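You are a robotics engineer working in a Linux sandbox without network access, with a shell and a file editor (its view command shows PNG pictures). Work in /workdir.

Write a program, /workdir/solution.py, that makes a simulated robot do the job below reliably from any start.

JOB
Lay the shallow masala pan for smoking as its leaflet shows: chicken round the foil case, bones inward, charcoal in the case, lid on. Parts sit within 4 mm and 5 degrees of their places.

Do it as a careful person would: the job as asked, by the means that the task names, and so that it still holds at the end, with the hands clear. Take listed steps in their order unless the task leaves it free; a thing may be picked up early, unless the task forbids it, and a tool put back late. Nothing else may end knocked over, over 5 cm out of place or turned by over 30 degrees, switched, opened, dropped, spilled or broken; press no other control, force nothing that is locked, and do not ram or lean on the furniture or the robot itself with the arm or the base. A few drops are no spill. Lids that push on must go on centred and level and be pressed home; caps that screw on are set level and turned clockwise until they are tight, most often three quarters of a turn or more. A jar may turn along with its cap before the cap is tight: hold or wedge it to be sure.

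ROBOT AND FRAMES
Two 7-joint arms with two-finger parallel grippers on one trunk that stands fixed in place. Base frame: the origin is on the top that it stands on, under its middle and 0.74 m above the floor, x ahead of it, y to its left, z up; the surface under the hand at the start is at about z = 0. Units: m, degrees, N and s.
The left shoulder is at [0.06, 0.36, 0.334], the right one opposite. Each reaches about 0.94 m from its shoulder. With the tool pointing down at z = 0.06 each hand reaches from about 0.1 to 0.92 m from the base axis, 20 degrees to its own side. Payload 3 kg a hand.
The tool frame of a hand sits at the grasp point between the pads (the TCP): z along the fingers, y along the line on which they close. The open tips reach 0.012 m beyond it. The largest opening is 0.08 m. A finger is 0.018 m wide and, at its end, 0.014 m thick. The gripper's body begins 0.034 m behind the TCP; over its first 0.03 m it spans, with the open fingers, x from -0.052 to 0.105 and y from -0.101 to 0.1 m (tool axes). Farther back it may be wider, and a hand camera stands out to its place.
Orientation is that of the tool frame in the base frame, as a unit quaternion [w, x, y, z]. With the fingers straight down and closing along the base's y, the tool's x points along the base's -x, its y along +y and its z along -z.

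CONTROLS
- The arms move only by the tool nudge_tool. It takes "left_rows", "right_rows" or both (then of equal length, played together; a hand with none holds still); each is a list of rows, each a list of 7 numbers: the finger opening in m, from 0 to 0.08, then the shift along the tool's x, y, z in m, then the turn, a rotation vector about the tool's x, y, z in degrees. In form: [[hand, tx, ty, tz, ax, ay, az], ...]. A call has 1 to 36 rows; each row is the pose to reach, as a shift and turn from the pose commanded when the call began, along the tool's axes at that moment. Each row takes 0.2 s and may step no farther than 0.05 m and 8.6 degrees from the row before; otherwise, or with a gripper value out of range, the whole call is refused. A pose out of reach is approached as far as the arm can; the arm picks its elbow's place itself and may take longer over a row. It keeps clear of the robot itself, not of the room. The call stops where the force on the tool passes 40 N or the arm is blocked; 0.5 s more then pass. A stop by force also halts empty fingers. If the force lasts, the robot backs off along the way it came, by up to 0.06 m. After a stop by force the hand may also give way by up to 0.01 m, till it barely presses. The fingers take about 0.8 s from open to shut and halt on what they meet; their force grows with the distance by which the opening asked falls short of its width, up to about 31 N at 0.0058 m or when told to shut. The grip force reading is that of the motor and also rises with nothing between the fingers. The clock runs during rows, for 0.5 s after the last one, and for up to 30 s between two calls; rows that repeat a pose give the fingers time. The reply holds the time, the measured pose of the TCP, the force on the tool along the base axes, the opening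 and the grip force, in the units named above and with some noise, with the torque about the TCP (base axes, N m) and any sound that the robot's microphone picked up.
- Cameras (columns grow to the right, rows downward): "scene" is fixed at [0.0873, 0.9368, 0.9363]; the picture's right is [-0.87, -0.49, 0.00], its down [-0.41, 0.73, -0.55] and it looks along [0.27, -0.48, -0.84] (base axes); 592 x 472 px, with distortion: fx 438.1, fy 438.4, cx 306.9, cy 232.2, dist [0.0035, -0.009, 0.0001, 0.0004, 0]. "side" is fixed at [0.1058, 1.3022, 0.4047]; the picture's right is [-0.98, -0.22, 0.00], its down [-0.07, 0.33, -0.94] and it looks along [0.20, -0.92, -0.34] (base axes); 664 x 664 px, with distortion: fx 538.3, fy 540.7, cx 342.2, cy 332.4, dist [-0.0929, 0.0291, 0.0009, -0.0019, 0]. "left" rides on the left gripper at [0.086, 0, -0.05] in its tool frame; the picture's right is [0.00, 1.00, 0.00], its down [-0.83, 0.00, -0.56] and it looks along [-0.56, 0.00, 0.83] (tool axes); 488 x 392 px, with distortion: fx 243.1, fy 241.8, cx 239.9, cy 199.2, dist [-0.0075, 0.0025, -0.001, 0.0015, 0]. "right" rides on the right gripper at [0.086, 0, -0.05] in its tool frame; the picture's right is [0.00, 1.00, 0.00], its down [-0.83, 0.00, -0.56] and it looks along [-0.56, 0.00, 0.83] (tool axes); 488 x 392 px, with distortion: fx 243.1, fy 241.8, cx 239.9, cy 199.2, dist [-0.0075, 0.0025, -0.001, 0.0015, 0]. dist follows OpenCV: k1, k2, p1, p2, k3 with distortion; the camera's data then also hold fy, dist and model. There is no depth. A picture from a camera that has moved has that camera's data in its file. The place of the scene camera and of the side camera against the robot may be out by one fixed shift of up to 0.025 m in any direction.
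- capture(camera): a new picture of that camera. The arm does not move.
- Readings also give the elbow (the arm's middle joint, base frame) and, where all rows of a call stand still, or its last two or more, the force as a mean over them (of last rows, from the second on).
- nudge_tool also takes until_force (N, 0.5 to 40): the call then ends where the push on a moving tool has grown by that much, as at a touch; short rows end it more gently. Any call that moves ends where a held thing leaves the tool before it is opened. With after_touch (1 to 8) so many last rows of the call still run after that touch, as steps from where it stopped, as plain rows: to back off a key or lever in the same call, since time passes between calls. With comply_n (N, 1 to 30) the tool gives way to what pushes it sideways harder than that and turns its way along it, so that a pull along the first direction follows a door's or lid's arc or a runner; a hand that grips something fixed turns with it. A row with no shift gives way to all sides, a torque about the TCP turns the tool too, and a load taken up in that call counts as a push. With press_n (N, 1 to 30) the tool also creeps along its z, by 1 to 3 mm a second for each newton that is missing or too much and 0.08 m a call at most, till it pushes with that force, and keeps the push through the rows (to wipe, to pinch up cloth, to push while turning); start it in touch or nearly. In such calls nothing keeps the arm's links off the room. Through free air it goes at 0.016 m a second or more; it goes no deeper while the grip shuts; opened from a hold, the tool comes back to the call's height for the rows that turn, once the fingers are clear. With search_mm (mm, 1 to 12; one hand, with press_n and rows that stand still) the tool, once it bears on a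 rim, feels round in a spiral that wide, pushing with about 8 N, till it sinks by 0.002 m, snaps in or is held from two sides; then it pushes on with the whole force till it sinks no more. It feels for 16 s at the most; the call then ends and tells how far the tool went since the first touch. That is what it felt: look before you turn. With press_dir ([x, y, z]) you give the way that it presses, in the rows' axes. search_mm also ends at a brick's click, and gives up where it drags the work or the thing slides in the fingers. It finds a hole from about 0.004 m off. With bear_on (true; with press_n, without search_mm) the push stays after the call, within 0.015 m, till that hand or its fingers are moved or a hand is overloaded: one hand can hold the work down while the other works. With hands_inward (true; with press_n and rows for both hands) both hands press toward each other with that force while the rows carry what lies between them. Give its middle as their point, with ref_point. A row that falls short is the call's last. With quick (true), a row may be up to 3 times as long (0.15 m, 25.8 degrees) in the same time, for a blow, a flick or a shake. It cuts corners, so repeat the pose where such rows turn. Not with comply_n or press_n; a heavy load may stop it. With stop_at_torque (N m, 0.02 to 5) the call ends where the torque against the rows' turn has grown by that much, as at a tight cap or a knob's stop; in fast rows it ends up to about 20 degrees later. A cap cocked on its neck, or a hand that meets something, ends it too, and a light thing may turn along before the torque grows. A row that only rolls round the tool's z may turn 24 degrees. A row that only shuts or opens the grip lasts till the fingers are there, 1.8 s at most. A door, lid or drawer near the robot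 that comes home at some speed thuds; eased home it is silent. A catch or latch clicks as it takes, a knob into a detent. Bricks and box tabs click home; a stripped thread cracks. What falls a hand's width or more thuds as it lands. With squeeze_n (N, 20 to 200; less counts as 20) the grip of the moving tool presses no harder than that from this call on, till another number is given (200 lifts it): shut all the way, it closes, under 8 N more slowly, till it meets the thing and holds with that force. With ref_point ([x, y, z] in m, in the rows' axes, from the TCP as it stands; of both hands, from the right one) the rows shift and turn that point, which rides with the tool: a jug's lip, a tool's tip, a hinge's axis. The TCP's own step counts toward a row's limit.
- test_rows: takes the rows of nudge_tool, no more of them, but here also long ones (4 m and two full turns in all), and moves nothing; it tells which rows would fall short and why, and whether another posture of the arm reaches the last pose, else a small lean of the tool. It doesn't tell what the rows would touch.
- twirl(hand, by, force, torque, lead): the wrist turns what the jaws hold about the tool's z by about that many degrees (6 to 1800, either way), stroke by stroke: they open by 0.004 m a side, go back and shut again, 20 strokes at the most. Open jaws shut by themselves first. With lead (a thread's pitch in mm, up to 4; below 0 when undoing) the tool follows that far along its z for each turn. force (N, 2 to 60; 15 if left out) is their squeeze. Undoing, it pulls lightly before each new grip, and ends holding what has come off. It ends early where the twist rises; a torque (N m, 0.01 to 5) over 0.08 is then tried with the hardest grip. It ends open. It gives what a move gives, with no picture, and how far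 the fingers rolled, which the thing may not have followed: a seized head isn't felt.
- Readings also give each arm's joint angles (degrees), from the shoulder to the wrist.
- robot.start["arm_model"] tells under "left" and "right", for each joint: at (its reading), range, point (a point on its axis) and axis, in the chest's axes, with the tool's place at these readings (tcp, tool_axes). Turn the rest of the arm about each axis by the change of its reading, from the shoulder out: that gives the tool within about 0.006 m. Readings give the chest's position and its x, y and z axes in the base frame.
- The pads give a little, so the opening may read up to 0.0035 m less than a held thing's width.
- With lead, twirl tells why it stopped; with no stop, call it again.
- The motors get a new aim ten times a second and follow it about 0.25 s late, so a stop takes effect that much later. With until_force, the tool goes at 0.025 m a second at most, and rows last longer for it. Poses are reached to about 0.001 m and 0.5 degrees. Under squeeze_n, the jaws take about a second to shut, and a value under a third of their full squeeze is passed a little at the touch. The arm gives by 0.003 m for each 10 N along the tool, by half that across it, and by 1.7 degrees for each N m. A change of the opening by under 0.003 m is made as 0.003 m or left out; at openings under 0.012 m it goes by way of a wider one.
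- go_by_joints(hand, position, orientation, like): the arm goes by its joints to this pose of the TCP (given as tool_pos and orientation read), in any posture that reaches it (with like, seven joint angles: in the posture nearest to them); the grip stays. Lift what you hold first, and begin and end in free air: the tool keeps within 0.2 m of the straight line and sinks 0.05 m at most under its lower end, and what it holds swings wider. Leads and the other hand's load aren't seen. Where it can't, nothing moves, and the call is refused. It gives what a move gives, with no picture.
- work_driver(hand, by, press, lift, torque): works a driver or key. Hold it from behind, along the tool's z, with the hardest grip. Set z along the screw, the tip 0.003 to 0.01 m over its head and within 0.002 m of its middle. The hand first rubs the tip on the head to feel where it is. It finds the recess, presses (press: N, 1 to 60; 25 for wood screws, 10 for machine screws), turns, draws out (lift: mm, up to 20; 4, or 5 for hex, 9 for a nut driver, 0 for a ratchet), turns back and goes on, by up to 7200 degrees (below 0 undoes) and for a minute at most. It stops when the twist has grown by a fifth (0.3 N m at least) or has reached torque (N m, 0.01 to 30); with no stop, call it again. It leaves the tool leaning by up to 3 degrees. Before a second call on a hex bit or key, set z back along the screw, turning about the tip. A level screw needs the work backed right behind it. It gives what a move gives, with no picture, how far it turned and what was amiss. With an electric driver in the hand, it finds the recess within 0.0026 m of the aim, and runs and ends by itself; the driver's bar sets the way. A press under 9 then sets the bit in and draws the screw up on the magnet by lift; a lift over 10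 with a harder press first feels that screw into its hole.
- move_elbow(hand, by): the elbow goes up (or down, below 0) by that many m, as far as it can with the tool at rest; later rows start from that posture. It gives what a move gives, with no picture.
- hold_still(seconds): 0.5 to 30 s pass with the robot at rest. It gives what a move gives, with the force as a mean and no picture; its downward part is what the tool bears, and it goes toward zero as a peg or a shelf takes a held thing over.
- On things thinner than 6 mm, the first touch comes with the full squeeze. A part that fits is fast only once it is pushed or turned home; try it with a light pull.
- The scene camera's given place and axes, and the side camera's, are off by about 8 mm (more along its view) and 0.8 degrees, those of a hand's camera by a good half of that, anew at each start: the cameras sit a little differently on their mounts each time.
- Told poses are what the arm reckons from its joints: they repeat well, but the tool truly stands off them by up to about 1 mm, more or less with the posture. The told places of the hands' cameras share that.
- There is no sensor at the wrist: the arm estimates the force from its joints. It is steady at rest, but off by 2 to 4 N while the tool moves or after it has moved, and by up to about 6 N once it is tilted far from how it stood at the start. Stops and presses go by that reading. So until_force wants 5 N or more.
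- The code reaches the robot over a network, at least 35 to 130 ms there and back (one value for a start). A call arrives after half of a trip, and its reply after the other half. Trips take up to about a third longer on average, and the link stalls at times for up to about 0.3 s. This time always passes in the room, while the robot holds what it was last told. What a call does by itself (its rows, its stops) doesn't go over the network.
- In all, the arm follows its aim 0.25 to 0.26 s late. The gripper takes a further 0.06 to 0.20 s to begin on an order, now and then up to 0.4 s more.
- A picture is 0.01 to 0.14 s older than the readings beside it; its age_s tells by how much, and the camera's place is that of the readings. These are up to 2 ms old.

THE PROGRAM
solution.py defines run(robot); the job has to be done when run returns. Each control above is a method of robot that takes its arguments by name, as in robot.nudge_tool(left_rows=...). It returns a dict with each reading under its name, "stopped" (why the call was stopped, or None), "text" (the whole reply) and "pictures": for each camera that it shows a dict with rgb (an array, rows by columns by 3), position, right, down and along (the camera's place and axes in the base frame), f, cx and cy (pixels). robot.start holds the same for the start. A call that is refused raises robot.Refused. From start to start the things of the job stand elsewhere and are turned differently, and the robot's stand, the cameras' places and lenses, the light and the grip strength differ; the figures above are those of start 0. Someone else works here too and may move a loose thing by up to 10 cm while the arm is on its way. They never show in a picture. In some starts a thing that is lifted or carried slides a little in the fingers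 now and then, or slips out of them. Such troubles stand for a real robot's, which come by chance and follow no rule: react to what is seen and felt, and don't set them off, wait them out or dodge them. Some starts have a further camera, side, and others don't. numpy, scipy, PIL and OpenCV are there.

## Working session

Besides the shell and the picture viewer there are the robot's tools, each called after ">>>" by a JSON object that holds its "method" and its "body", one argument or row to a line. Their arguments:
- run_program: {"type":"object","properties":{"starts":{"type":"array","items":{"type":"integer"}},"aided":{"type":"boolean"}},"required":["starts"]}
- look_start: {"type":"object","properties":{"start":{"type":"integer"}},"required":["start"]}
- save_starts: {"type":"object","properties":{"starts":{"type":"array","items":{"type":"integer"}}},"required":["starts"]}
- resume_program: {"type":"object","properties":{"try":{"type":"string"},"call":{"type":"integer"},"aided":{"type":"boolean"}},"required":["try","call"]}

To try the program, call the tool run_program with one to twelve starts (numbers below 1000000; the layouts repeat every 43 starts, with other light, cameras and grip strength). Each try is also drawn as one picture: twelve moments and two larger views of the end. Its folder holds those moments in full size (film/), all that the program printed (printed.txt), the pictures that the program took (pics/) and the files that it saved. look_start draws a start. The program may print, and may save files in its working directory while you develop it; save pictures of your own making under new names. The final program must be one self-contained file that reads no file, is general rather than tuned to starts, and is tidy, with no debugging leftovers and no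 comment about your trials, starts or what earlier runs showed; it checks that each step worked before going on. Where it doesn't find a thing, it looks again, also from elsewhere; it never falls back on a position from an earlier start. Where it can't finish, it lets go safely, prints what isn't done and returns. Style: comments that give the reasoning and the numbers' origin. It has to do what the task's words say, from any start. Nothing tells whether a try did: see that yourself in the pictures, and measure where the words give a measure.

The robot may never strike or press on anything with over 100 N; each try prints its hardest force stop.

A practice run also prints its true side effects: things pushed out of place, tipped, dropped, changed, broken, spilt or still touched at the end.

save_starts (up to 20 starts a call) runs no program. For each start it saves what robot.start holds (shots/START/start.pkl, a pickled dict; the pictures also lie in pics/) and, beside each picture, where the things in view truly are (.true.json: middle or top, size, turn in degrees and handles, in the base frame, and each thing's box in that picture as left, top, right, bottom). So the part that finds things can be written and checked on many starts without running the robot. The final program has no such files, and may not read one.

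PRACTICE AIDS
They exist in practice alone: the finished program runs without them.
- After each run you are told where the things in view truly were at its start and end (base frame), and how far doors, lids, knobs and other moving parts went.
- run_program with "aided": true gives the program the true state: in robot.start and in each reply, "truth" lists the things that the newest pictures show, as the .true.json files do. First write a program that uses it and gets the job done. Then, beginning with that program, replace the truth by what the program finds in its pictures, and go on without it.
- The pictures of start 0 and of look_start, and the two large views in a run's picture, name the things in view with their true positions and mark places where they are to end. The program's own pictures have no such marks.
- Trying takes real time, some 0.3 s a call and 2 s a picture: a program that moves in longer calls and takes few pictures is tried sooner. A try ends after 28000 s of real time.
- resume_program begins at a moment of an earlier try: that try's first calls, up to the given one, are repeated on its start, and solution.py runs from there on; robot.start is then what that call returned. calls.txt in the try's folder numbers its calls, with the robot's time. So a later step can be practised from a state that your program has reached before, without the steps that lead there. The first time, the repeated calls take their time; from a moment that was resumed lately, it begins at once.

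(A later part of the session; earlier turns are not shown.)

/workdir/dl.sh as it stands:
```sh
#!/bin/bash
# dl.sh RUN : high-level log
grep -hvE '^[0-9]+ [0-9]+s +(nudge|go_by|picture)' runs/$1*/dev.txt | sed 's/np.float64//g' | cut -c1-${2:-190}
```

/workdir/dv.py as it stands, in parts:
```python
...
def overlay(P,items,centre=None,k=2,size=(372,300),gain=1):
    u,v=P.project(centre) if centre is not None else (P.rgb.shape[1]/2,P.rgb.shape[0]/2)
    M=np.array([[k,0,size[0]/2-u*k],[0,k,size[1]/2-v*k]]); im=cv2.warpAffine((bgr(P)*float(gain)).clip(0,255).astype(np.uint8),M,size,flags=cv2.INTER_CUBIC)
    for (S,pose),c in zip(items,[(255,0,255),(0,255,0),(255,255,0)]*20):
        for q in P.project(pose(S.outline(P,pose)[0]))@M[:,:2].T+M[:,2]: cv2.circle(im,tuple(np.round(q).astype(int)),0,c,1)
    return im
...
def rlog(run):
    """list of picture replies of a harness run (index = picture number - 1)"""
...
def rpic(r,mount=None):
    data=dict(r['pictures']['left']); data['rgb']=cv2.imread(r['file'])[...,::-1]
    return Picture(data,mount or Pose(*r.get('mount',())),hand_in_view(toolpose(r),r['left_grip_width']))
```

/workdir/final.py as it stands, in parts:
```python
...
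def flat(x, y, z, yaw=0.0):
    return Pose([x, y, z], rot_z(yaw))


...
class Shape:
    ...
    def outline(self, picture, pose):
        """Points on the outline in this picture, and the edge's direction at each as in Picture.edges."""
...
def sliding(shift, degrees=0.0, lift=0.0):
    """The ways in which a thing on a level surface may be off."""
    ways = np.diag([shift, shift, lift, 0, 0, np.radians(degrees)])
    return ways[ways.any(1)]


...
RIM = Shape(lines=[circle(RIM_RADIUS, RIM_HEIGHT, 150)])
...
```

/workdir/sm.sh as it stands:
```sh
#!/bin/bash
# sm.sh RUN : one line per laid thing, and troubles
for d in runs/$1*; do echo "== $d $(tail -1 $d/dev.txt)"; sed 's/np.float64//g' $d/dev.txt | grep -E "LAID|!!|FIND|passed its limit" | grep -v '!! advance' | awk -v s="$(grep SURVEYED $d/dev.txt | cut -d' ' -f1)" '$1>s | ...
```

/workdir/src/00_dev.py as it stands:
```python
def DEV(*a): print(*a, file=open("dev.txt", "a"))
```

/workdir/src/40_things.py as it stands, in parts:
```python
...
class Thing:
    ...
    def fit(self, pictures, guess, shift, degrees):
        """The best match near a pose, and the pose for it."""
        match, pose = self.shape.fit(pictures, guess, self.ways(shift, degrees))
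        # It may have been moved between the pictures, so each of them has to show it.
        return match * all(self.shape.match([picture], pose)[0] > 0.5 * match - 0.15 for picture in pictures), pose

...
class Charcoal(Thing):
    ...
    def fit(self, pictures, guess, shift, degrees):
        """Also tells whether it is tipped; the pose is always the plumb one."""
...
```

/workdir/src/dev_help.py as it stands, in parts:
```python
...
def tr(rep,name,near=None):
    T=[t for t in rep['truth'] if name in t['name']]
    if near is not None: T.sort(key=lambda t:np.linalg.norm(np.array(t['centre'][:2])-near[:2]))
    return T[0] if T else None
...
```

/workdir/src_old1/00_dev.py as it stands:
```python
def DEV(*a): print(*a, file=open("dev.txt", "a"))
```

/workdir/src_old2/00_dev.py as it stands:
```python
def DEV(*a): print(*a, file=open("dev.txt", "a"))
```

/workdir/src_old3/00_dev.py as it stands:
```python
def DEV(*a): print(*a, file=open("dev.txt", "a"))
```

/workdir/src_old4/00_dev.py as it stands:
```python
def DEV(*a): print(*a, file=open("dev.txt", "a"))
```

>>> {"method": "run_program", "body": {
  "starts": [1061,1064,1038,1039,1040,1041,1042,1043,1044,1045],
  "aided": true
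}}

```text
start 1061: the program ran to its end; ended at 947 s after 808 calls; force stops 0; side effects: none; picture: runs/052_start1061/film.png
truly, at the start (base frame, m): shallow masala pan middle [0.333, 0.059, 0.038], turned -2.0 degrees; marinated drumstick middle [0.253, 0.435, 0.019], turned -6.0 degrees; marinated drumstick middle [0.251, 0.367, 0.019], turned -6.0 degrees; marinated thigh chunk middle [0.247, 0.299, 0.02], turned -6.0 degrees; marinated drumstick middle [0.351, 0.431, 0.019], turned -2.0 degrees; marinated drumstick middle [0.349, 0.364, 0.019], turned -2.0 degrees; marinated thigh chunk middle [0.345, 0.296, 0.02], turned -2.0 degrees; marinated drumstick middle [0.449, 0.428, 0.019], turned 2.0 degrees; marinated drumstick middle [0.446, 0.36, 0.019], turned 2.0 degrees; marinated thigh chunk middle [0.443, 0.292, 0.02], turned 2.0 degrees; pleated foil case middle [0.596, -0.287, 0.015], turned 135.0 degrees; charcoal chunk middle [0.637, -0.117, 0.012], turned 110.0 degrees; domed pan lid middle [0.352, -0.246, 0.029], turned -104.0 degrees; light switch rocker middle [0.733, 0.35, 0.453], turned to 7.0 degrees (shut -7.0, open 7.0); smoking leaflet middle [0.628, 0.237, 0.133], turned -91.0 degrees; steel chicken tray middle [0.347, 0.362, 0.006], turned -92.0 degrees
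truly, at the end (base frame, m): shallow masala pan middle [0.333, 0.059, 0.038], turned -2.0 degrees; marinated drumstick middle [0.259, 0.076, 0.023], turned 168.0 degrees; marinated drumstick middle [0.356, -0.013, 0.023], turned -71.0 degrees; marinated thigh chunk middle [0.405, 0.015, 0.024], turned -31.0 degrees; marinated drumstick middle [0.305, -0.011, 0.023], turned -111.0 degrees; marinated drumstick middle [0.384, 0.115, 0.023], turned 49.0 degrees; marinated thigh chunk middle [0.26, 0.019, 0.024], turned -150.0 degrees; marinated drumstick middle [0.409, 0.069, 0.023], turned 8.0 degrees; marinated drumstick middle [0.287, 0.119, 0.023], turned 129.0 degrees; marinated thigh chunk middle [0.336, 0.143, 0.024], turned 89.0 degrees; pleated foil case middle [0.332, 0.06, 0.023], turned 134.0 degrees; charcoal chunk middle [0.332, 0.06, 0.028], turned -1.0 degrees; domed pan lid middle [0.332, 0.059, 0.096], turned -88.0 degrees; smoking leaflet middle [0.628, 0.237, 0.133], turned -91.0 degrees; steel chicken tray middle [0.346, 0.359, 0.006], turned -93.0 degrees; onion chunk middle [0.245, -0.595, 0.021], turned -97.0 degrees
truly, parts that move: light switch rocker turns from -7 (shut) to 7 (open) degrees: 7 at the start, 7 to 7 on the way, 7 at the end; door lever turns from 0 (shut) to 40 (open) degrees: -0 at the start, -0 to -0 on the way, -0 at the end

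start 1064: the program ran to its end; ended at 1600 s after 1365 calls; force stops 0; side effects: none; picture: runs/052_start1064/film.png
truly, at the start (base frame, m): shallow masala pan middle [0.339, 0.061, 0.038], turned -1.0 degrees; marinated drumstick middle [0.236, 0.407, 0.019], turned -4.0 degrees; marinated drumstick middle [0.237, 0.339, 0.019], turned -4.0 degrees; marinated thigh chunk middle [0.236, 0.271, 0.02], turned -4.0 degrees; marinated drumstick middle [0.334, 0.407, 0.019], turned 0.0 degrees; marinated drumstick middle [0.335, 0.339, 0.019], turned 0.0 degrees; marinated thigh chunk middle [0.334, 0.271, 0.02], turned 0.0 degrees; marinated drumstick middle [0.432, 0.408, 0.019], turned 4.0 degrees; marinated drumstick middle [0.433, 0.34, 0.019], turned 4.0 degrees; marinated thigh chunk middle [0.432, 0.272, 0.02], turned 4.0 degrees; pleated foil case middle [0.636, -0.051, 0.015], turned -173.0 degrees; charcoal chunk middle [0.524, -0.273, 0.012], turned -67.0 degrees; domed pan lid middle [0.342, -0.228, 0.029], turned -86.0 degrees; light switch rocker middle [0.734, 0.35, 0.453], turned to 7.0 degrees (shut -7.0, open 7.0); steel chicken tray middle [0.333, 0.338, 0.006], turned -90.0 degrees; smoking leaflet middle [0.623, 0.243, 0.133], turned -89.0 degrees
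truly, at the end (base frame, m): shallow masala pan middle [0.338, 0.062, 0.038], turned -1.0 degrees; marinated drumstick middle [0.263, 0.075, 0.023], turned 171.0 degrees; marinated drumstick middle [0.364, -0.01, 0.023], turned -72.0 degrees; marinated thigh chunk middle [0.424, 0.394, 0.02], turned -49.0 degrees; marinated drumstick middle [0.311, -0.009, 0.023], turned -111.0 degrees; marinated drumstick middle [0.388, 0.119, 0.023], turned 48.0 degrees; marinated thigh chunk middle [0.266, 0.021, 0.024], turned -151.0 degrees; marinated drumstick middle [0.414, 0.072, 0.023], turned 12.0 degrees; marinated drumstick middle [0.289, 0.121, 0.023], turned 131.0 degrees; marinated thigh chunk middle [0.34, 0.145, 0.024], turned 90.0 degrees; pleated foil case middle [0.339, 0.06, 0.023], turned -129.0 degrees; charcoal chunk middle [0.524, -0.273, 0.012], turned -67.0 degrees; domed pan lid middle [0.342, -0.228, 0.029], turned -86.0 degrees; steel chicken tray middle [0.332, 0.335, 0.006], turned -91.0 degrees; smoking leaflet middle [0.631, 0.246, 0.133], turned -91.0 degrees; onion chunk middle [0.244, -0.595, 0.021], turned -97.0 degrees
truly, parts that move: light switch rocker turns from -7 (shut) to 7 (open) degrees: 7 at the start, 7 to 7 on the way, 7 at the end; door lever turns from 0 (shut) to 40 (open) degrees: -0 at the start, -0 to -0 on the way, -0 at the end
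drumstick: something is in the way
drumstick: something is in the way
chunk: the left arm finds no way to [0.235 0.27  0.022]
chunk: the left arm finds no way to [0.235 0.269 0.022]
chunk: the left arm finds no way to [0.236 0.269 0.022]
chunk: the left arm finds no way to [0.236 0.269 0.022]
chunk: the left arm finds no way to [0.236 0.27  0.022]
chunk: the left arm finds no way to [0.236 0.269 0.022]
chunk: the left arm finds no way to [0.235 0.269 0.022]
chunk: the left arm finds no way to [0.235 0.269 0.022]
chunk: the left arm finds no way to [0.236 0.27  0.022]
chunk: the left arm finds no way to [0.236 0.269 0.022]
chunk: the left arm finds no way to [0.235 0.27  0.022]
Stopped: the chunk is not in its place. Not done: chunk, charcoal, lid.

start 1038: the program ran to its end; ended at 788 s after 616 calls; force stops 0; side effects: none; picture: runs/052_start1038/film.png
truly, at the start (base frame, m): shallow masala pan middle [0.312, 0.502, 0.038], turned 5.0 degrees; marinated drumstick middle [0.244, 0.866, 0.019], turned 1.0 degrees; marinated drumstick middle [0.249, 0.798, 0.019], turned 1.0 degrees; marinated thigh chunk middle [0.254, 0.73, 0.02], turned 1.0 degrees; marinated drumstick middle [0.341, 0.874, 0.019], turned 5.0 degrees; marinated drumstick middle [0.347, 0.806, 0.019], turned 5.0 degrees; marinated thigh chunk middle [0.352, 0.738, 0.02], turned 5.0 degrees; marinated drumstick middle [0.439, 0.882, 0.019], turned 9.0 degrees; marinated drumstick middle [0.444, 0.814, 0.019], turned 9.0 degrees; marinated thigh chunk middle [0.449, 0.746, 0.02], turned 9.0 degrees; pleated foil case middle [0.677, 0.266, 0.015], turned 11.0 degrees; charcoal chunk middle [0.499, 0.149, 0.012], turned 53.0 degrees; domed pan lid middle [0.263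, 0.183, 0.029], turned 92.0 degrees; green tikka cube middle [0.446, -0.005, 0.026], turned -83.0 degrees; orange tikka cube middle [0.378, -0.005, 0.026], turned -97.0 degrees; green tikka cube middle [0.446, -0.075, 0.026], turned -97.0 degrees
truly, at the end (base frame, m): shallow masala pan middle [0.31, 0.502, 0.038], turned 5.0 degrees; marinated drumstick middle [0.384, 0.522, 0.023], turned 13.0 degrees; marinated drumstick middle [0.353, 0.565, 0.023], turned 54.0 degrees; marinated thigh chunk middle [0.302, 0.587, 0.024], turned 96.0 degrees; marinated drumstick middle [0.257, 0.558, 0.023], turned 134.0 degrees; marinated drumstick middle [0.234, 0.511, 0.023], turned 176.0 degrees; marinated thigh chunk middle [0.385, 0.467, 0.024], turned -23.0 degrees; marinated drumstick middle [0.288, 0.429, 0.023], turned -104.0 degrees; marinated drumstick middle [0.341, 0.433, 0.023], turned -65.0 degrees; marinated thigh chunk middle [0.24, 0.454, 0.024], turned -145.0 degrees; pleated foil case middle [0.309, 0.503, 0.023], turned -163.0 degrees; charcoal chunk middle [0.308, 0.504, 0.028], turned 6.0 degrees; domed pan lid middle [0.31, 0.502, 0.096], turned 162.0 degrees; steel chicken tray middle [0.346, 0.804, 0.006], turned -85.0 degrees; smoking leaflet middle [0.624, 0.713, 0.133], turned -91.0 degrees; chilli cup middle [0.245, -0.79, 0.021], turned -90.0 degrees
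truly, parts that move: light switch rocker turns from -7 (shut) to 7 (open) degrees: 7 at the start, 7 to 7 on the way, 7 at the end
drumstick: something is in the way

start 1039: the program ran to its end; ended at 712 s after 578 calls; force stops 0; side effects: none; picture: runs/052_start1039/film.png
truly, at the start (base frame, m): shallow masala pan middle [0.327, 0.454, 0.038], turned -178.0 degrees; marinated drumstick middle [0.263, 0.826, 0.019], turned -6.0 degrees; marinated drumstick middle [0.261, 0.758, 0.019], turned -6.0 degrees; marinated thigh chunk middle [0.258, 0.69, 0.02], turned -6.0 degrees; marinated drumstick middle [0.361, 0.823, 0.019], turned -2.0 degrees; marinated drumstick middle [0.359, 0.755, 0.019], turned -2.0 degrees; marinated thigh chunk middle [0.356, 0.687, 0.02], turned -2.0 degrees; marinated drumstick middle [0.459, 0.82, 0.019], turned 2.0 degrees; marinated drumstick middle [0.457, 0.752, 0.019], turned 2.0 degrees; marinated thigh chunk middle [0.454, 0.684, 0.02], turned 2.0 degrees; pleated foil case middle [0.572, 0.289, 0.015], turned 28.0 degrees; charcoal chunk middle [0.572, 0.168, 0.012], turned 146.0 degrees; domed pan lid middle [0.319, 0.156, 0.029], turned -81.0 degrees; green tikka cube middle [0.446, -0.055, 0.026], turned -83.0 degrees; orange tikka cube middle [0.379, -0.055, 0.026], turned -97.0 degrees; green tikka cube middle [0.446, -0.125, 0.026], turned -97.0 degrees
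truly, at the end (base frame, m): shallow masala pan middle [0.327, 0.454, 0.038], turned -178.0 degrees; marinated drumstick middle [0.402, 0.469, 0.023], turned 11.0 degrees; marinated drumstick middle [0.375, 0.514, 0.023], turned 51.0 degrees; marinated thigh chunk middle [0.325, 0.539, 0.024], turned 93.0 degrees; marinated drumstick middle [0.277, 0.511, 0.023], turned 132.0 degrees; marinated drumstick middle [0.252, 0.465, 0.023], turned 171.0 degrees; marinated thigh chunk middle [0.256, 0.41, 0.024], turned -149.0 degrees; marinated drumstick middle [0.302, 0.382, 0.023], turned -109.0 degrees; marinated drumstick middle [0.355, 0.384, 0.023], turned -68.0 degrees; marinated thigh chunk middle [0.402, 0.414, 0.024], turned -27.0 degrees; pleated foil case middle [0.325, 0.454, 0.023], turned 29.0 degrees; charcoal chunk middle [0.326, 0.455, 0.028], turned 3.0 degrees; domed pan lid middle [0.327, 0.454, 0.096], turned -24.0 degrees; steel chicken tray middle [0.357, 0.753, 0.006], turned -92.0 degrees; smoking leaflet middle [0.629, 0.631, 0.133], turned -90.0 degrees; three-armed handle middle [0.337, -0.66, 0.016], turned -90.0 degrees
truly, parts that move: light switch rocker turns from -7 (shut) to 7 (open) degrees: 7 at the start, 7 to 7 on the way, 7 at the end

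start 1040: the program ran to its end; ended at 710 s after 578 calls; force stops 0; side effects: none; picture: runs/052_start1040/film.png
truly, at the start (base frame, m): shallow masala pan middle [0.331, 0.459, 0.038], turned 0.0 degrees; marinated drumstick middle [0.151, 0.816, 0.019], turned -9.0 degrees; marinated drumstick middle [0.146, 0.748, 0.019], turned -9.0 degrees; marinated thigh chunk middle [0.139, 0.681, 0.02], turned -9.0 degrees; marinated drumstick middle [0.249, 0.808, 0.019], turned -5.0 degrees; marinated drumstick middle [0.243, 0.74, 0.019], turned -5.0 degrees; marinated thigh chunk middle [0.237, 0.673, 0.02], turned -5.0 degrees; marinated drumstick middle [0.347, 0.8, 0.019], turned -1.0 degrees; marinated drumstick middle [0.341, 0.732, 0.019], turned -1.0 degrees; marinated thigh chunk middle [0.335, 0.665, 0.02], turned -1.0 degrees; pleated foil case middle [0.572, 0.275, 0.015], turned -121.0 degrees; charcoal chunk middle [0.455, 0.275, 0.012], turned -96.0 degrees; domed pan lid middle [0.293, 0.155, 0.029], turned -178.0 degrees; green tikka cube middle [0.446, -0.055, 0.026], turned -83.0 degrees; smoking leaflet middle [0.621, 0.619, 0.133], turned -88.0 degrees; green tikka cube middle [0.446, -0.125, 0.026], turned -97.0 degrees
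truly, at the end (base frame, m): shallow masala pan middle [0.331, 0.459, 0.038], turned 0.0 degrees; marinated drumstick middle [0.407, 0.471, 0.023], turned 10.0 degrees; marinated drumstick middle [0.381, 0.518, 0.023], turned 50.0 degrees; marinated thigh chunk middle [0.331, 0.544, 0.024], turned 91.0 degrees; marinated drumstick middle [0.282, 0.517, 0.023], turned 130.0 degrees; marinated drumstick middle [0.256, 0.472, 0.023], turned 170.0 degrees; marinated thigh chunk middle [0.258, 0.417, 0.024], turned -149.0 degrees; marinated drumstick middle [0.307, 0.386, 0.023], turned -109.0 degrees; marinated drumstick middle [0.356, 0.387, 0.023], turned -70.0 degrees; marinated thigh chunk middle [0.405, 0.416, 0.024], turned -29.0 degrees; pleated foil case middle [0.331, 0.458, 0.023], turned -121.0 degrees; domed pan lid middle [0.331, 0.459, 0.096], turned -117.0 degrees; smoking leaflet middle [0.621, 0.619, 0.133], turned -88.0 degrees; steel chicken tray middle [0.242, 0.739, 0.006], turned -95.0 degrees; three-armed handle middle [0.337, -0.66, 0.016], turned -90.0 degrees; chilli cup middle [0.245, -0.84, 0.021], turned -90.0 degrees
truly, parts that move: light switch rocker turns from -7 (shut) to 7 (open) degrees: 7 at the start, 7 to 7 on the way, 7 at the end

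start 1041: the program ran to its end; ended at 1238 s after 898 calls; force stops 0; side effects: none; picture: runs/052_start1041/film.png
truly, at the start (base frame, m): shallow masala pan middle [0.339, 0.457, 0.038], turned -1.0 degrees; marinated drumstick middle [0.226, 0.828, 0.019], turned -5.0 degrees; marinated drumstick middle [0.225, 0.76, 0.019], turned -5.0 degrees; marinated thigh chunk middle [0.222, 0.692, 0.02], turned -5.0 degrees; marinated drumstick middle [0.324, 0.826, 0.019], turned -1.0 degrees; marinated drumstick middle [0.323, 0.758, 0.019], turned -1.0 degrees; marinated thigh chunk middle [0.32, 0.69, 0.02], turned -1.0 degrees; marinated drumstick middle [0.422, 0.824, 0.019], turned 3.0 degrees; marinated drumstick middle [0.421, 0.756, 0.019], turned 3.0 degrees; marinated thigh chunk middle [0.418, 0.688, 0.02], turned 3.0 degrees; pleated foil case middle [0.562, 0.3, 0.015], turned -167.0 degrees; charcoal chunk middle [0.44, 0.261, 0.012], turned -152.0 degrees; domed pan lid middle [0.239, 0.162, 0.029], turned -99.0 degrees; green tikka cube middle [0.446, -0.055, 0.026], turned -83.0 degrees; orange tikka cube middle [0.379, -0.055, 0.026], turned -97.0 degrees; green tikka cube middle [0.446, -0.125, 0.026], turned -97.0 degrees
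truly, at the end (base frame, m): shallow masala pan middle [0.339, 0.457, 0.038], turned -1.0 degrees; marinated drumstick middle [0.414, 0.469, 0.023], turned 8.0 degrees; marinated drumstick middle [0.388, 0.516, 0.023], turned 49.0 degrees; marinated thigh chunk middle [0.337, 0.461, 0.033], turned 177.0 degrees; marinated drumstick middle [0.291, 0.517, 0.023], turned 129.0 degrees; marinated drumstick middle [0.263, 0.471, 0.023], turned 169.0 degrees; marinated thigh chunk middle [0.32, 0.69, 0.02], turned -1.0 degrees; marinated drumstick middle [0.311, 0.387, 0.023], turned -111.0 degrees; marinated drumstick middle [0.362, 0.385, 0.023], turned -70.0 degrees; marinated thigh chunk middle [0.418, 0.688, 0.02], turned 3.0 degrees; pleated foil case middle [0.339, 0.459, 0.022], turned -167.0 degrees; charcoal chunk middle [0.44, 0.261, 0.012], turned -152.0 degrees; domed pan lid middle [0.239, 0.162, 0.029], turned -99.0 degrees; orange tikka cube middle [0.379, -0.126, 0.026], turned -90.0 degrees; paneer cube middle [0.312, -0.126, 0.022], turned -90.0 degrees; black prep board middle [0.345, -0.126, 0.006], turned -90.0 degrees
truly, parts that move: light switch rocker turns from -7 (shut) to 7 (open) degrees: 7 at the start, 7 to 7 on the way, 7 at the end
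chunk: the pan doesn't show where it should
chunk: the fingers closed to 0.001 m, not 0.047
chunk: there is no way to take hold of it
chunk: the hand was held up
chunk: the hand was held up
chunk: the hand was held up
chunk: the hand was held up
chunk: the hand was held up
chunk: the hand was held up
chunk: the hand was held up
chunk: the hand was held up
chunk: the hand was held up
Stopped: the chunk is not in its place. Not done: chunk, chunk, chunk, charcoal, lid.

start 1042: the program ran to its end; ended at 697 s after 569 calls; force stops 0; side effects: none; picture: runs/052_start1042/film.png
truly, at the start (base frame, m): shallow masala pan middle [0.326, 0.458, 0.038], turned -2.0 degrees; marinated drumstick middle [0.24, 0.836, 0.019], turned -5.0 degrees; marinated drumstick middle [0.239, 0.768, 0.019], turned -5.0 degrees; marinated thigh chunk middle [0.237, 0.7, 0.02], turned -5.0 degrees; marinated drumstick middle [0.338, 0.834, 0.019], turned -1.0 degrees; marinated drumstick middle [0.337, 0.766, 0.019], turned -1.0 degrees; marinated thigh chunk middle [0.335, 0.698, 0.02], turned -1.0 degrees; marinated drumstick middle [0.436, 0.833, 0.019], turned 3.0 degrees; marinated drumstick middle [0.435, 0.765, 0.019], turned 3.0 degrees; marinated thigh chunk middle [0.433, 0.696, 0.02], turned 3.0 degrees; pleated foil case middle [0.591, 0.299, 0.015], turned 165.0 degrees; charcoal chunk middle [0.54, 0.135, 0.012], turned 133.0 degrees; domed pan lid middle [0.251, 0.156, 0.029], turned -82.0 degrees; green tikka cube middle [0.446, -0.055, 0.026], turned -83.0 degrees; orange tikka cube middle [0.379, -0.055, 0.026], turned -97.0 degrees; green tikka cube middle [0.446, -0.125, 0.026], turned -97.0 degrees
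truly, at the end (base frame, m): shallow masala pan middle [0.326, 0.458, 0.038], turned -2.0 degrees; marinated drumstick middle [0.401, 0.469, 0.023], turned 9.0 degrees; marinated drumstick middle [0.376, 0.515, 0.023], turned 48.0 degrees; marinated thigh chunk middle [0.328, 0.543, 0.024], turned 90.0 degrees; marinated drumstick middle [0.278, 0.518, 0.023], turned 128.0 degrees; marinated drumstick middle [0.251, 0.474, 0.023], turned 168.0 degrees; marinated thigh chunk middle [0.251, 0.418, 0.024], turned -152.0 degrees; marinated drumstick middle [0.297, 0.388, 0.023], turned -112.0 degrees; marinated drumstick middle [0.349, 0.386, 0.023], turned -71.0 degrees; marinated thigh chunk middle [0.397, 0.415, 0.024], turned -31.0 degrees; pleated foil case middle [0.326, 0.458, 0.023], turned -152.0 degrees; charcoal chunk middle [0.325, 0.459, 0.028], turned -1.0 degrees; domed pan lid middle [0.325, 0.458, 0.096], turned -16.0 degrees; smoking leaflet middle [0.628, 0.599, 0.133], turned -92.0 degrees; steel chicken tray middle [0.335, 0.765, 0.006], turned -91.0 degrees; three-armed handle middle [0.337, -0.66, 0.016], turned -90.0 degrees
truly, parts that move: light switch rocker turns from -7 (shut) to 7 (open) degrees: 7 at the start, 7 to 7 on the way, 7 at the end

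start 1043: the program ran to its end; ended at 934 s after 725 calls; force stops 0; side effects: none; picture: runs/052_start1043/film.png
truly, at the start (base frame, m): shallow masala pan middle [0.299, 0.464, 0.038], turned -1.0 degrees; marinated drumstick middle [0.263, 0.807, 0.019], turned -8.0 degrees; marinated drumstick middle [0.258, 0.739, 0.019], turned -8.0 degrees; marinated thigh chunk middle [0.253, 0.671, 0.02], turned -8.0 degrees; marinated drumstick middle [0.361, 0.8, 0.019], turned -4.0 degrees; marinated drumstick middle [0.356, 0.732, 0.019], turned -4.0 degrees; marinated thigh chunk middle [0.351, 0.664, 0.02], turned -4.0 degrees; marinated drumstick middle [0.459, 0.793, 0.019], turned 0.0 degrees; marinated drumstick middle [0.454, 0.726, 0.019], turned 0.0 degrees; marinated thigh chunk middle [0.448, 0.658, 0.02], turned 0.0 degrees; pleated foil case middle [0.556, 0.354, 0.015], turned 68.0 degrees; charcoal chunk middle [0.659, 0.229, 0.012], turned 151.0 degrees; domed pan lid middle [0.249, 0.154, 0.029], turned 163.0 degrees; green tikka cube middle [0.446, -0.055, 0.026], turned -83.0 degrees; orange tikka cube middle [0.379, -0.055, 0.026], turned -97.0 degrees; green tikka cube middle [0.446, -0.125, 0.026], turned -97.0 degrees
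truly, at the end (base frame, m): shallow masala pan middle [0.298, 0.462, 0.038], turned -1.0 degrees; marinated drumstick middle [0.374, 0.474, 0.023], turned 8.0 degrees; marinated drumstick middle [0.271, 0.392, 0.023], turned -111.0 degrees; marinated thigh chunk middle [0.299, 0.546, 0.024], turned 90.0 degrees; marinated drumstick middle [0.252, 0.52, 0.023], turned 130.0 degrees; marinated drumstick middle [0.224, 0.476, 0.023], turned 169.0 degrees; marinated thigh chunk middle [0.371, 0.419, 0.024], turned -30.0 degrees; marinated drumstick middle [0.347, 0.518, 0.023], turned 49.0 degrees; marinated drumstick middle [0.322, 0.39, 0.023], turned -71.0 degrees; marinated thigh chunk middle [0.226, 0.421, 0.024], turned -151.0 degrees; pleated foil case middle [0.299, 0.46, 0.023], turned 154.0 degrees; charcoal chunk middle [0.3, 0.461, 0.028], turned 0.0 degrees; domed pan lid middle [0.299, 0.462, 0.096], turned -140.0 degrees; steel chicken tray middle [0.355, 0.731, 0.006], turned -94.0 degrees; smoking leaflet middle [0.628, 0.65, 0.133], turned -90.0 degrees; three-armed handle middle [0.337, -0.66, 0.016], turned -90.0 degrees
truly, parts that move: light switch rocker turns from -7 (shut) to 7 (open) degrees: 7 at the start, 7 to 7 on the way, 7 at the end
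drumstick: the hand was held up
charcoal: something is in the way
lid: it is not where it was

start 1044: the program ran to its end; ended at 904 s after 694 calls; force stops 0; side effects: none; picture: runs/052_start1044/film.png
truly, at the start (base frame, m): shallow masala pan middle [0.335, 0.445, 0.038], turned 0.0 degrees; marinated drumstick middle [0.235, 0.818, 0.019], turned -15.0 degrees; marinated drumstick middle [0.222, 0.751, 0.019], turned -15.0 degrees; marinated thigh chunk middle [0.209, 0.685, 0.02], turned -15.0 degrees; marinated drumstick middle [0.331, 0.8, 0.019], turned -11.0 degrees; marinated drumstick middle [0.319, 0.734, 0.019], turned -11.0 degrees; marinated thigh chunk middle [0.306, 0.667, 0.02], turned -11.0 degrees; marinated drumstick middle [0.428, 0.782, 0.019], turned -7.0 degrees; marinated drumstick middle [0.415, 0.716, 0.019], turned -7.0 degrees; marinated thigh chunk middle [0.402, 0.649, 0.02], turned -7.0 degrees; pleated foil case middle [0.58, 0.353, 0.015], turned 44.0 degrees; charcoal chunk middle [0.534, 0.183, 0.012], turned -116.0 degrees; domed pan lid middle [0.274, 0.145, 0.029], turned -85.0 degrees; green tikka cube middle [0.446, -0.055, 0.026], turned -83.0 degrees; smoking leaflet middle [0.628, 0.65, 0.133], turned -90.0 degrees; green tikka cube middle [0.446, -0.125, 0.026], turned -97.0 degrees
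truly, at the end (base frame, m): shallow masala pan middle [0.335, 0.445, 0.038], turned 0.0 degrees; marinated drumstick middle [0.41, 0.458, 0.023], turned 10.0 degrees; marinated drumstick middle [0.384, 0.503, 0.023], turned 50.0 degrees; marinated thigh chunk middle [0.336, 0.529, 0.024], turned -97.0 degrees; marinated drumstick middle [0.287, 0.501, 0.023], turned 130.0 degrees; marinated drumstick middle [0.261, 0.458, 0.023], turned 170.0 degrees; marinated thigh chunk middle [0.264, 0.403, 0.024], turned -150.0 degrees; marinated drumstick middle [0.309, 0.374, 0.023], turned -110.0 degrees; marinated drumstick middle [0.36, 0.375, 0.023], turned -70.0 degrees; marinated thigh chunk middle [0.408, 0.402, 0.024], turned -30.0 degrees; pleated foil case middle [0.328, 0.791, 0.019], turned 33.0 degrees; charcoal chunk middle [0.534, 0.183, 0.012], turned -116.0 degrees; domed pan lid middle [0.274, 0.145, 0.029], turned -85.0 degrees; steel chicken tray middle [0.317, 0.732, 0.006], turned -101.0 degrees; smoking leaflet middle [0.628, 0.65, 0.133], turned -90.0 degrees; three-armed handle middle [0.337, -0.66, 0.016], turned -90.0 degrees
truly, parts that move: light switch rocker turns from -7 (shut) to 7 (open) degrees: 7 at the start, 7 to 7 on the way, 7 at the end
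drumstick: the hand was held up
drumstick: the hand was held up
chunk: there is no way to take hold of it
chunk: there is no way to take hold of it
chunk: there is no way to take hold of it
chunk: there is no way to take hold of it
chunk: there is no way to take hold of it
chunk: there is no way to take hold of it
chunk: there is no way to take hold of it
chunk: there is no way to take hold of it
chunk: there is no way to take hold of it
Stopped: the chunk is not in its place. Not done: foil case, drumstick, drumstick, chunk, charcoal, lid.

start 1045: the program ran to its end; ended at 716 s after 592 calls; force stops 0; side effects: none; picture: runs/052_start1045/film.png
truly, at the start (base frame, m): shallow masala pan middle [0.322, 0.459, 0.038], turned -3.0 degrees; marinated drumstick middle [0.232, 0.814, 0.019], turned -8.0 degrees; marinated drumstick middle [0.227, 0.746, 0.019], turned -8.0 degrees; marinated thigh chunk middle [0.222, 0.678, 0.02], turned -8.0 degrees; marinated drumstick middle [0.33, 0.807, 0.019], turned -4.0 degrees; marinated drumstick middle [0.325, 0.74, 0.019], turned -4.0 degrees; marinated thigh chunk middle [0.319, 0.672, 0.02], turned -4.0 degrees; marinated drumstick middle [0.427, 0.801, 0.019], turned 0.0 degrees; marinated drumstick middle [0.423, 0.733, 0.019], turned 0.0 degrees; marinated thigh chunk middle [0.417, 0.665, 0.02], turned 0.0 degrees; pleated foil case middle [0.511, 0.271, 0.015], turned -86.0 degrees; charcoal chunk middle [0.56, 0.34, 0.012], turned -2.0 degrees; domed pan lid middle [0.268, 0.163, 0.029], turned -87.0 degrees; steel chicken tray middle [0.323, 0.738, 0.006], turned -94.0 degrees; smoking leaflet middle [0.625, 0.665, 0.133], turned -94.0 degrees; green tikka cube middle [0.446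, -0.055, 0.026], turned -83.0 degrees
truly, at the end (base frame, m): shallow masala pan middle [0.322, 0.458, 0.038], turned -3.0 degrees; marinated drumstick middle [0.397, 0.466, 0.023], turned 6.0 degrees; marinated drumstick middle [0.374, 0.514, 0.023], turned 46.0 degrees; marinated thigh chunk middle [0.327, 0.543, 0.024], turned 86.0 degrees; marinated drumstick middle [0.276, 0.519, 0.023], turned 126.0 degrees; marinated drumstick middle [0.247, 0.476, 0.023], turned 165.0 degrees; marinated thigh chunk middle [0.393, 0.412, 0.024], turned -32.0 degrees; marinated drumstick middle [0.292, 0.388, 0.023], turned -113.0 degrees; marinated drumstick middle [0.342, 0.385, 0.023], turned -74.0 degrees; marinated thigh chunk middle [0.245, 0.421, 0.024], turned -153.0 degrees; pleated foil case middle [0.322, 0.458, 0.023], turned -89.0 degrees; charcoal chunk middle [0.321, 0.458, 0.028], turned -3.0 degrees; domed pan lid middle [0.321, 0.458, 0.096], turned -22.0 degrees; steel chicken tray middle [0.323, 0.738, 0.006], turned -94.0 degrees; smoking leaflet middle [0.625, 0.665, 0.133], turned -94.0 degrees; three-armed handle middle [0.337, -0.66, 0.016], turned -90.0 degrees
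truly, parts that move: light switch rocker turns from -7 (shut) to 7 (open) degrees: 7 at the start, 7 to 7 on the way, 7 at the end
```

```bash
cd /workdir; cat > hl.sh <<'EOF'
#!/bin/bash
# hl.sh RUN_start FROM TO [width]: compact high-level log between two calls
./dl.sh $1 400 | awk -v a=$2 -v b=$3 '$1>=a && $1<=b' | sed -E 's/ [0-9]+s / /; s/\(true z ([0-9.]+) tilt/(z\1 t/; s/ +/ /g; s/drumstick/dr/' | grep -v '!! advance' | cut -c1-${4:-130}
EOF
chmod +x hl.sh; for s in 1041 1044 1043 1038; do ./sm.sh 052_start$s | sed -E 's/ s\([^)]*\)//g; s/\|[0-9]+ FIND [a-z ]+//g' | cut -c1-900; done
```

```text
== runs/052_start1041 898 1238s END real 1544 cpu 181
91 foil case T(1. 1. 0 t0)|121 dr T(0.3 0.1 -1 t0)|150 dr T(1.1 -0.5 -0 t0)|179 dr T(-0.3 -1.1 0 t0)|208 dr T(1. 1.7 0 t0)|238 dr T(1.6 0.8 -0 t0)|266 dr T(-0.1 -1.7 1 t0)|324 !! way_down the pan doesn't show where it should match 0.49|377 !! take the fingers closed to 0.001 m, not 0.047 match 0.62|524 !! confirm there is no view of [0.05 0.43 0.02] match 0.81|645 !! take the hand was held up match 0.58|678 !! take the hand was held up match 0.60|708 !! take the hand was held up match 0.61|741 !! take the hand was held up match 0.60|771 !! take the hand was held up match 0.65|801 !! take the hand was held up match 0.84|827 !! take the hand was held up match 0.64|857 !! take the hand was held up match 0.61|887 !! take the hand was held up match 0.61|898 !! lay the chunk is not in its place match 0.96
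== runs/052_start1044 694 904s END real 1239 cpu 237
116 foil case T(0. -1.4 0 t0)|146 dr T(0.4 -0.2 0 t0)|176 dr T(-2.6 0. 0 t0)|211 dr T(-0.1 -0.1 0 t0)|241 dr T(0.2 -0.3 0 t0)|272 dr T(-0.6 0. 0 t0)|300 dr T(-1.4 -0.4 0 t0)|331 chunk T(-1. 1. 175 t0)|353 chunk T(-2. 0. 173 t0)|392 chunk T(-1.5 0.9 -0 t0)|452 chunk T(0.7 -0.7 0 t0)|464 !! see it is not where it was match 0.44|503 !! take the hand was held up match 0.79|532 !! take the hand was held up match 0.67|694 !! lay the chunk is not in its place match 0.61
== runs/052_start1043 725 934s END real 1265 cpu 129
97 foil case T(-1. -1. 0 t0)|141 dr T(1.2 -0. -1 t0)|171 !! set_down the hand was held up match 1.68|231 dr T(0.3 0.2 2 t0)|263 dr T(-0.7 -0.1 0 t0)|305 dr T(-1.3 -0.2 0 t0)|336 dr T(-0.4 0.4 -0 t0)|368 dr T(0.2 -0.7 0 t0)|402 chunk T(3. 0.5 0 t0)|424 chunk T(0. 0.5 1 t0)|456 chunk T(-1.2 1. 0 t0)|517 chunk T(0.7 0.7 1 t0)|600 !! set_down something is in the way match 1.74|643 charcoal T(2. -1. 1 t0)|682 !! see it is not where it was match 0.07|682 !! approach it is not where it was match 0.07|682 !! move_lid it is not where it was match 0.07|716 lid T(0.5 -0.9 0 t0)
== runs/052_start1038 616 788s END real 1065 cpu 107
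103 foil case T(1. -0.1 0 t0)|131 dr T(0.7 -0.8 -2 t0)|155 !! set_down something is in the way match 1.79|206 dr T(0.5 -2.4 1 t0)|236 dr T(1.1 0.1 -1 t0)|270 dr T(0.8 -2.3 1 t0)|308 dr T(-0.1 -1.1 0 t0)|339 chunk T(1.4 0.6 1 t0)|371 chunk T(0.9 -0.8 0 t0)|400 chunk T(-1.2 -0. 2 t0)|554 charcoal T(-1.8 2.2 1 t0)|609 lid T(0. 0. 0 t0)
```

```bash
cd /workdir && ./hl.sh 052_start1041 266 380; grep -E "^(32[3-8]) " runs/052_start1041/dev.txt | cut -c1-170
```

```text
266 see dr [0.88] [0.3643 0.3859 0.0235] yaw -70.0 tilt 0 ERR 2.3 0.9 yaw -0.0 (z0.0230 t 0)
266 LAID dr seen [-0.3 -0.1 0. ] [ 0. -0. 0.9] TRUE [-0.1 -1.7 -0.5] yaw 1 tilt 0
266 LAY chunk
266 TAKE chunk [0.224 0.694 0.02 ] yaw -6 lean 42 width 0.037 cost 25
272 see chunk [1.45] [0.2233 0.6944 0.0201] yaw -5.9 tilt 0 ERR 1.3 2.4 yaw -0.9 (z0.0200 t 0)
274 see chunk [1.33] [0.2227 0.6943 0.0201] yaw -6.2 tilt 0 ERR 0.7 2.3 yaw -1.2 (z0.0200 t 0)
279 SET chunk [0. 0.084 0.024] 90
282 REFUSED go_by_joints it found no way there; nothing moved
288 FIND pan
294 confirm pan True [0.17, 1.89, 0.55] [0.3402 0.4587 0. ] yaw -0.6 tilt 0 ERR 1.2 1.7 yaw 0.4 (z0.0380 t 0)
294 check pan False 0.55 [ 0. 0. -0.7] [0.3402 0.4587 0. ] yaw -0.6 tilt 0 ERR 1.2 1.7 yaw 0.4 (z0.0380 t 0)
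303 FIND pan
309 confirm pan True [0.14, 1.89, 0.5] [0.3401 0.4587 0. ] yaw -0.6 tilt 0 ERR 1.1 1.7 yaw 0.4 (z0.0380 t 0)
309 check pan False 0.50 [ 0. 0. -0.9] [0.3401 0.4587 0. ] yaw -0.6 tilt 0 ERR 1.1 1.7 yaw 0.4 (z0.0380 t 0)
317 FIND pan
324 confirm pan True [0.2, 1.9, 0.49] [0.3401 0.4587 0. ] yaw -0.6 tilt 0 ERR 1.1 1.7 yaw 0.4 (z0.0380 t 0)
324 check pan False 0.49 [ 0. 0. -0.5] [0.3401 0.4587 0. ] yaw -0.6 tilt 0 ERR 1.1 1.7 yaw 0.4 (z0.0380 t 0)
324 !! way_down the pan doesn't show where it should match 0.49
328 FIND chunk
328 FIND pan
331 confirm pan True [0.13, 2.15, 1.07] [0.3401 0.4587 0. ] yaw -0.9 tilt 0 ERR 1.1 1.7 yaw 0.1 (z0.0380 t 0)
337 confirm chunk False [0.52, 0.49, 0.49] [0.5031 0.5248 0.0271] yaw -62.9 tilt 0 ERR 166.1 63.8 yaw 120.1 (z0.0330 t 19)
341 confirm chunk False [0.33, 0.36, 0.19] [0.4637 0.4151 0.0271] yaw 61.7 tilt 0 ERR 126.7 -45.9 yaw -115.3 (z0.0330 t 19)
363 confirm chunk True [0.39, 0.56, 0.55] [0.493 0.7014 0.0161] yaw 81.6 tilt 0 ERR 75.0 13.4 yaw 78.6 (z0.0200 t 0)
366 check tray True 1.39 [-0.7 -1.2 0. ] [0.3224 0.7574 0. ] yaw -1.2 tilt 0 ERR 1.4 1.4 yaw 89.8 (z0.0060 t 0)
366 TAKE chunk [0.493 0.701 0.016] yaw 172 lean 0 width 0.047 cost 4
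371 see chunk [0.72] [0.4946 0.7081 0.0161] yaw 81.7 tilt 0 ERR 76.6 20.1 yaw 78.7 (z0.0200 t 0)
373 see chunk [0.62] [0.4949 0.7109 0.0161] yaw 80.9 tilt 0 ERR 76.9 22.9 yaw 77.9 (z0.0200 t 0)
377 !! take the fingers closed to 0.001 m, not 0.047 match 0.62
379 FIND chunk
323 457s       nudge [0.3418, 0.4583, 0.2478] [55, -57, -66, 149, -42, 94, 25] [0.2, -0.1, 0.0] 0.0367   
324 457s    picture 56 check/find
324 457s   confirm pan True [0.2, 1.9, 0.49] [0.3401 0.4587 0.    ] yaw -0.6 tilt 0 ERR 1.1 1.7 yaw 0.4 (true z 0.0380 tilt 0)
324 457s   check pan False 0.49 [ 0.   0.  -0.5] [0.3401 0.4587 0.    ] yaw -0.6 tilt 0 ERR 1.1 1.7 yaw 0.4 (true z 0.0380 tilt 0)
324 457s   !! way_down the pan doesn't show where it should match 0.49
324 457s   !! advance the pan doesn't show where it should match 0.49
325 466s       nudge [0.3414, 0.4588, 0.1052] [67, -51, -93, 154, -59, 75, 29] [0.7, 1.5, 0.9] 0.0367  {'until_force': 7} 
326 469s       nudge [0.3421, 0.4584, 0.0528] [76, -52, -106, 152, -66, 70, 32] [0.9, 2.2, 1.8] 0.0367 STOPPED stopped in row 15 (left hand): the force on the tool change
327 470s       nudge [0.3421, 0.4583, 0.0529] [76, -52, -106, 152, -66, 70, 32] [0.4, 1.4, 1.3] 0.0457   
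328 472s       nudge [0.3417, 0.4586, 0.1298] [64, -51, -87, 154, -55, 77, 27] [0.2, -0.3, -1.1] 0.0457   
328 472s  FIND chunk
328 472s  FIND pan
```

```bash
cd /workdir && grep -E "picture|check" runs/052_start1041/dev.txt | sed -n '/^2[6-9][0-9] /p' | cut -c1-100 | head; cat > m3.py <<'EOF'
from dv import *
L=rlog('052_start1041'); ims=[]
for r in L[1:]:
    if r['call'] in (288,303): 
        P=rpic(r); t=tr(r,'masala'); pan=flat(0.3402,0.4587,0); 
        print([(round(m,2),((p.p-pan.p)*1000).round(1)) for m,p in [RIM.fit([P],pan,sliding(s)) for s in (0.0015,0.008)]], len(RIM.outline(P,pan)[0]))
        ims.append(overlay(P,[(RIM,pan)],None,1,(488,392)))
cv2.imwrite('v/a.png',np.hstack(ims))
EOF
python3 m3.py; for d in runs/05[12]*; do grep "check pan" $d/dev.txt | awk '{printf "%s%s ", $6, $5=="False"?"F":""}'; echo; done | cut -c1-150
```

```text
264 380s    picture 47 set_down/withdraw
266 381s    picture 48 set_down/withdraw
272 389s    picture 49 approach
274 391s    picture 50 approach
288 410s    picture 51 
294 418s    picture 52 check/find
294 418s   check pan False 0.55 [ 0.   0.  -0.7] [0.3402 0.4587 0.    ] yaw -0.6 tilt 0 ERR 1.2 1.7 
[(1.67, array([-2.4, -0.4,  0. ])), (1.87, array([-3.3, -0.6,  0. ]))] 64
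[(1.78, array([-2.4, -0.7,  0. ])), (1.89, array([-2.9, -0.7,  0. ]))] 62
1.51 2.17 1.84 2.12 2.05 1.95 1.75 2.19 2.03 2.11 1.94 1.59 1.90 1.72 
1.45 2.13 1.54 1.72 2.00 2.02 1.81 2.14 2.09 2.07 1.97 1.72 1.98 1.68 
1.65 2.08 1.83 2.12 2.05 2.04 2.09 2.17 2.14 2.09 1.93 1.83 1.91 
1.65 1.96 1.78 1.98 1.93 1.85 1.85 1.96 1.97 2.02 1.80 1.66 1.80 1.56 
1.25 2.01 1.70 2.00 1.89 1.91 1.99 2.14 1.96 2.01 1.79 1.38 1.72 
1.56 1.99 1.75 2.02 1.94 1.95 2.00 2.09 1.98 2.02 1.77 1.49 1.84 
1.79 
1.27 
1.90 2.07 1.79 2.03 1.98 1.91 0.68F 1.57 2.10 1.90 2.05 1.86 1.61 1.83 1.74 1.68 
1.58 1.89 1.62 1.90 1.82 1.73 1.90 1.95 1.84 1.87 1.69 1.61 1.73 1.54 
1.73 2.16 1.95 2.19 2.09 2.08 1.84 2.24 2.14 2.11 1.92 1.83 2.00 1.77 
1.51 1.86 1.85 2.20 1.96 2.04 2.22 0.55F 0.50F 0.49F 
1.40 2.11 1.79 2.22 2.11 2.12 1.91 2.23 2.26 2.19 1.82 1.36 2.00 1.68 
1.48 2.06 1.68 1.70 0.56F 1.71 1.91 2.04 2.05 2.16 2.19 1.90 2.09 1.88 1.59 1.89 1.59 1.65 
1.45 1.77 1.47 1.86 1.69 1.66 1.51 1.78 1.85 1.79 1.82 1.56 
1.46 2.03 1.77 2.09 2.03 2.01 1.89 2.21 2.13 2.15 1.86 1.58 1.92 1.77 
1.71 2.07 1.99 2.12 1.97 1.96 2.07 2.05 2.13 2.12 1.95 1.84 1.98 1.53 
1.34 1.86 1.76 1.90 1.92 1.85 1.84 1.91 1.91 1.89 1.92 
```

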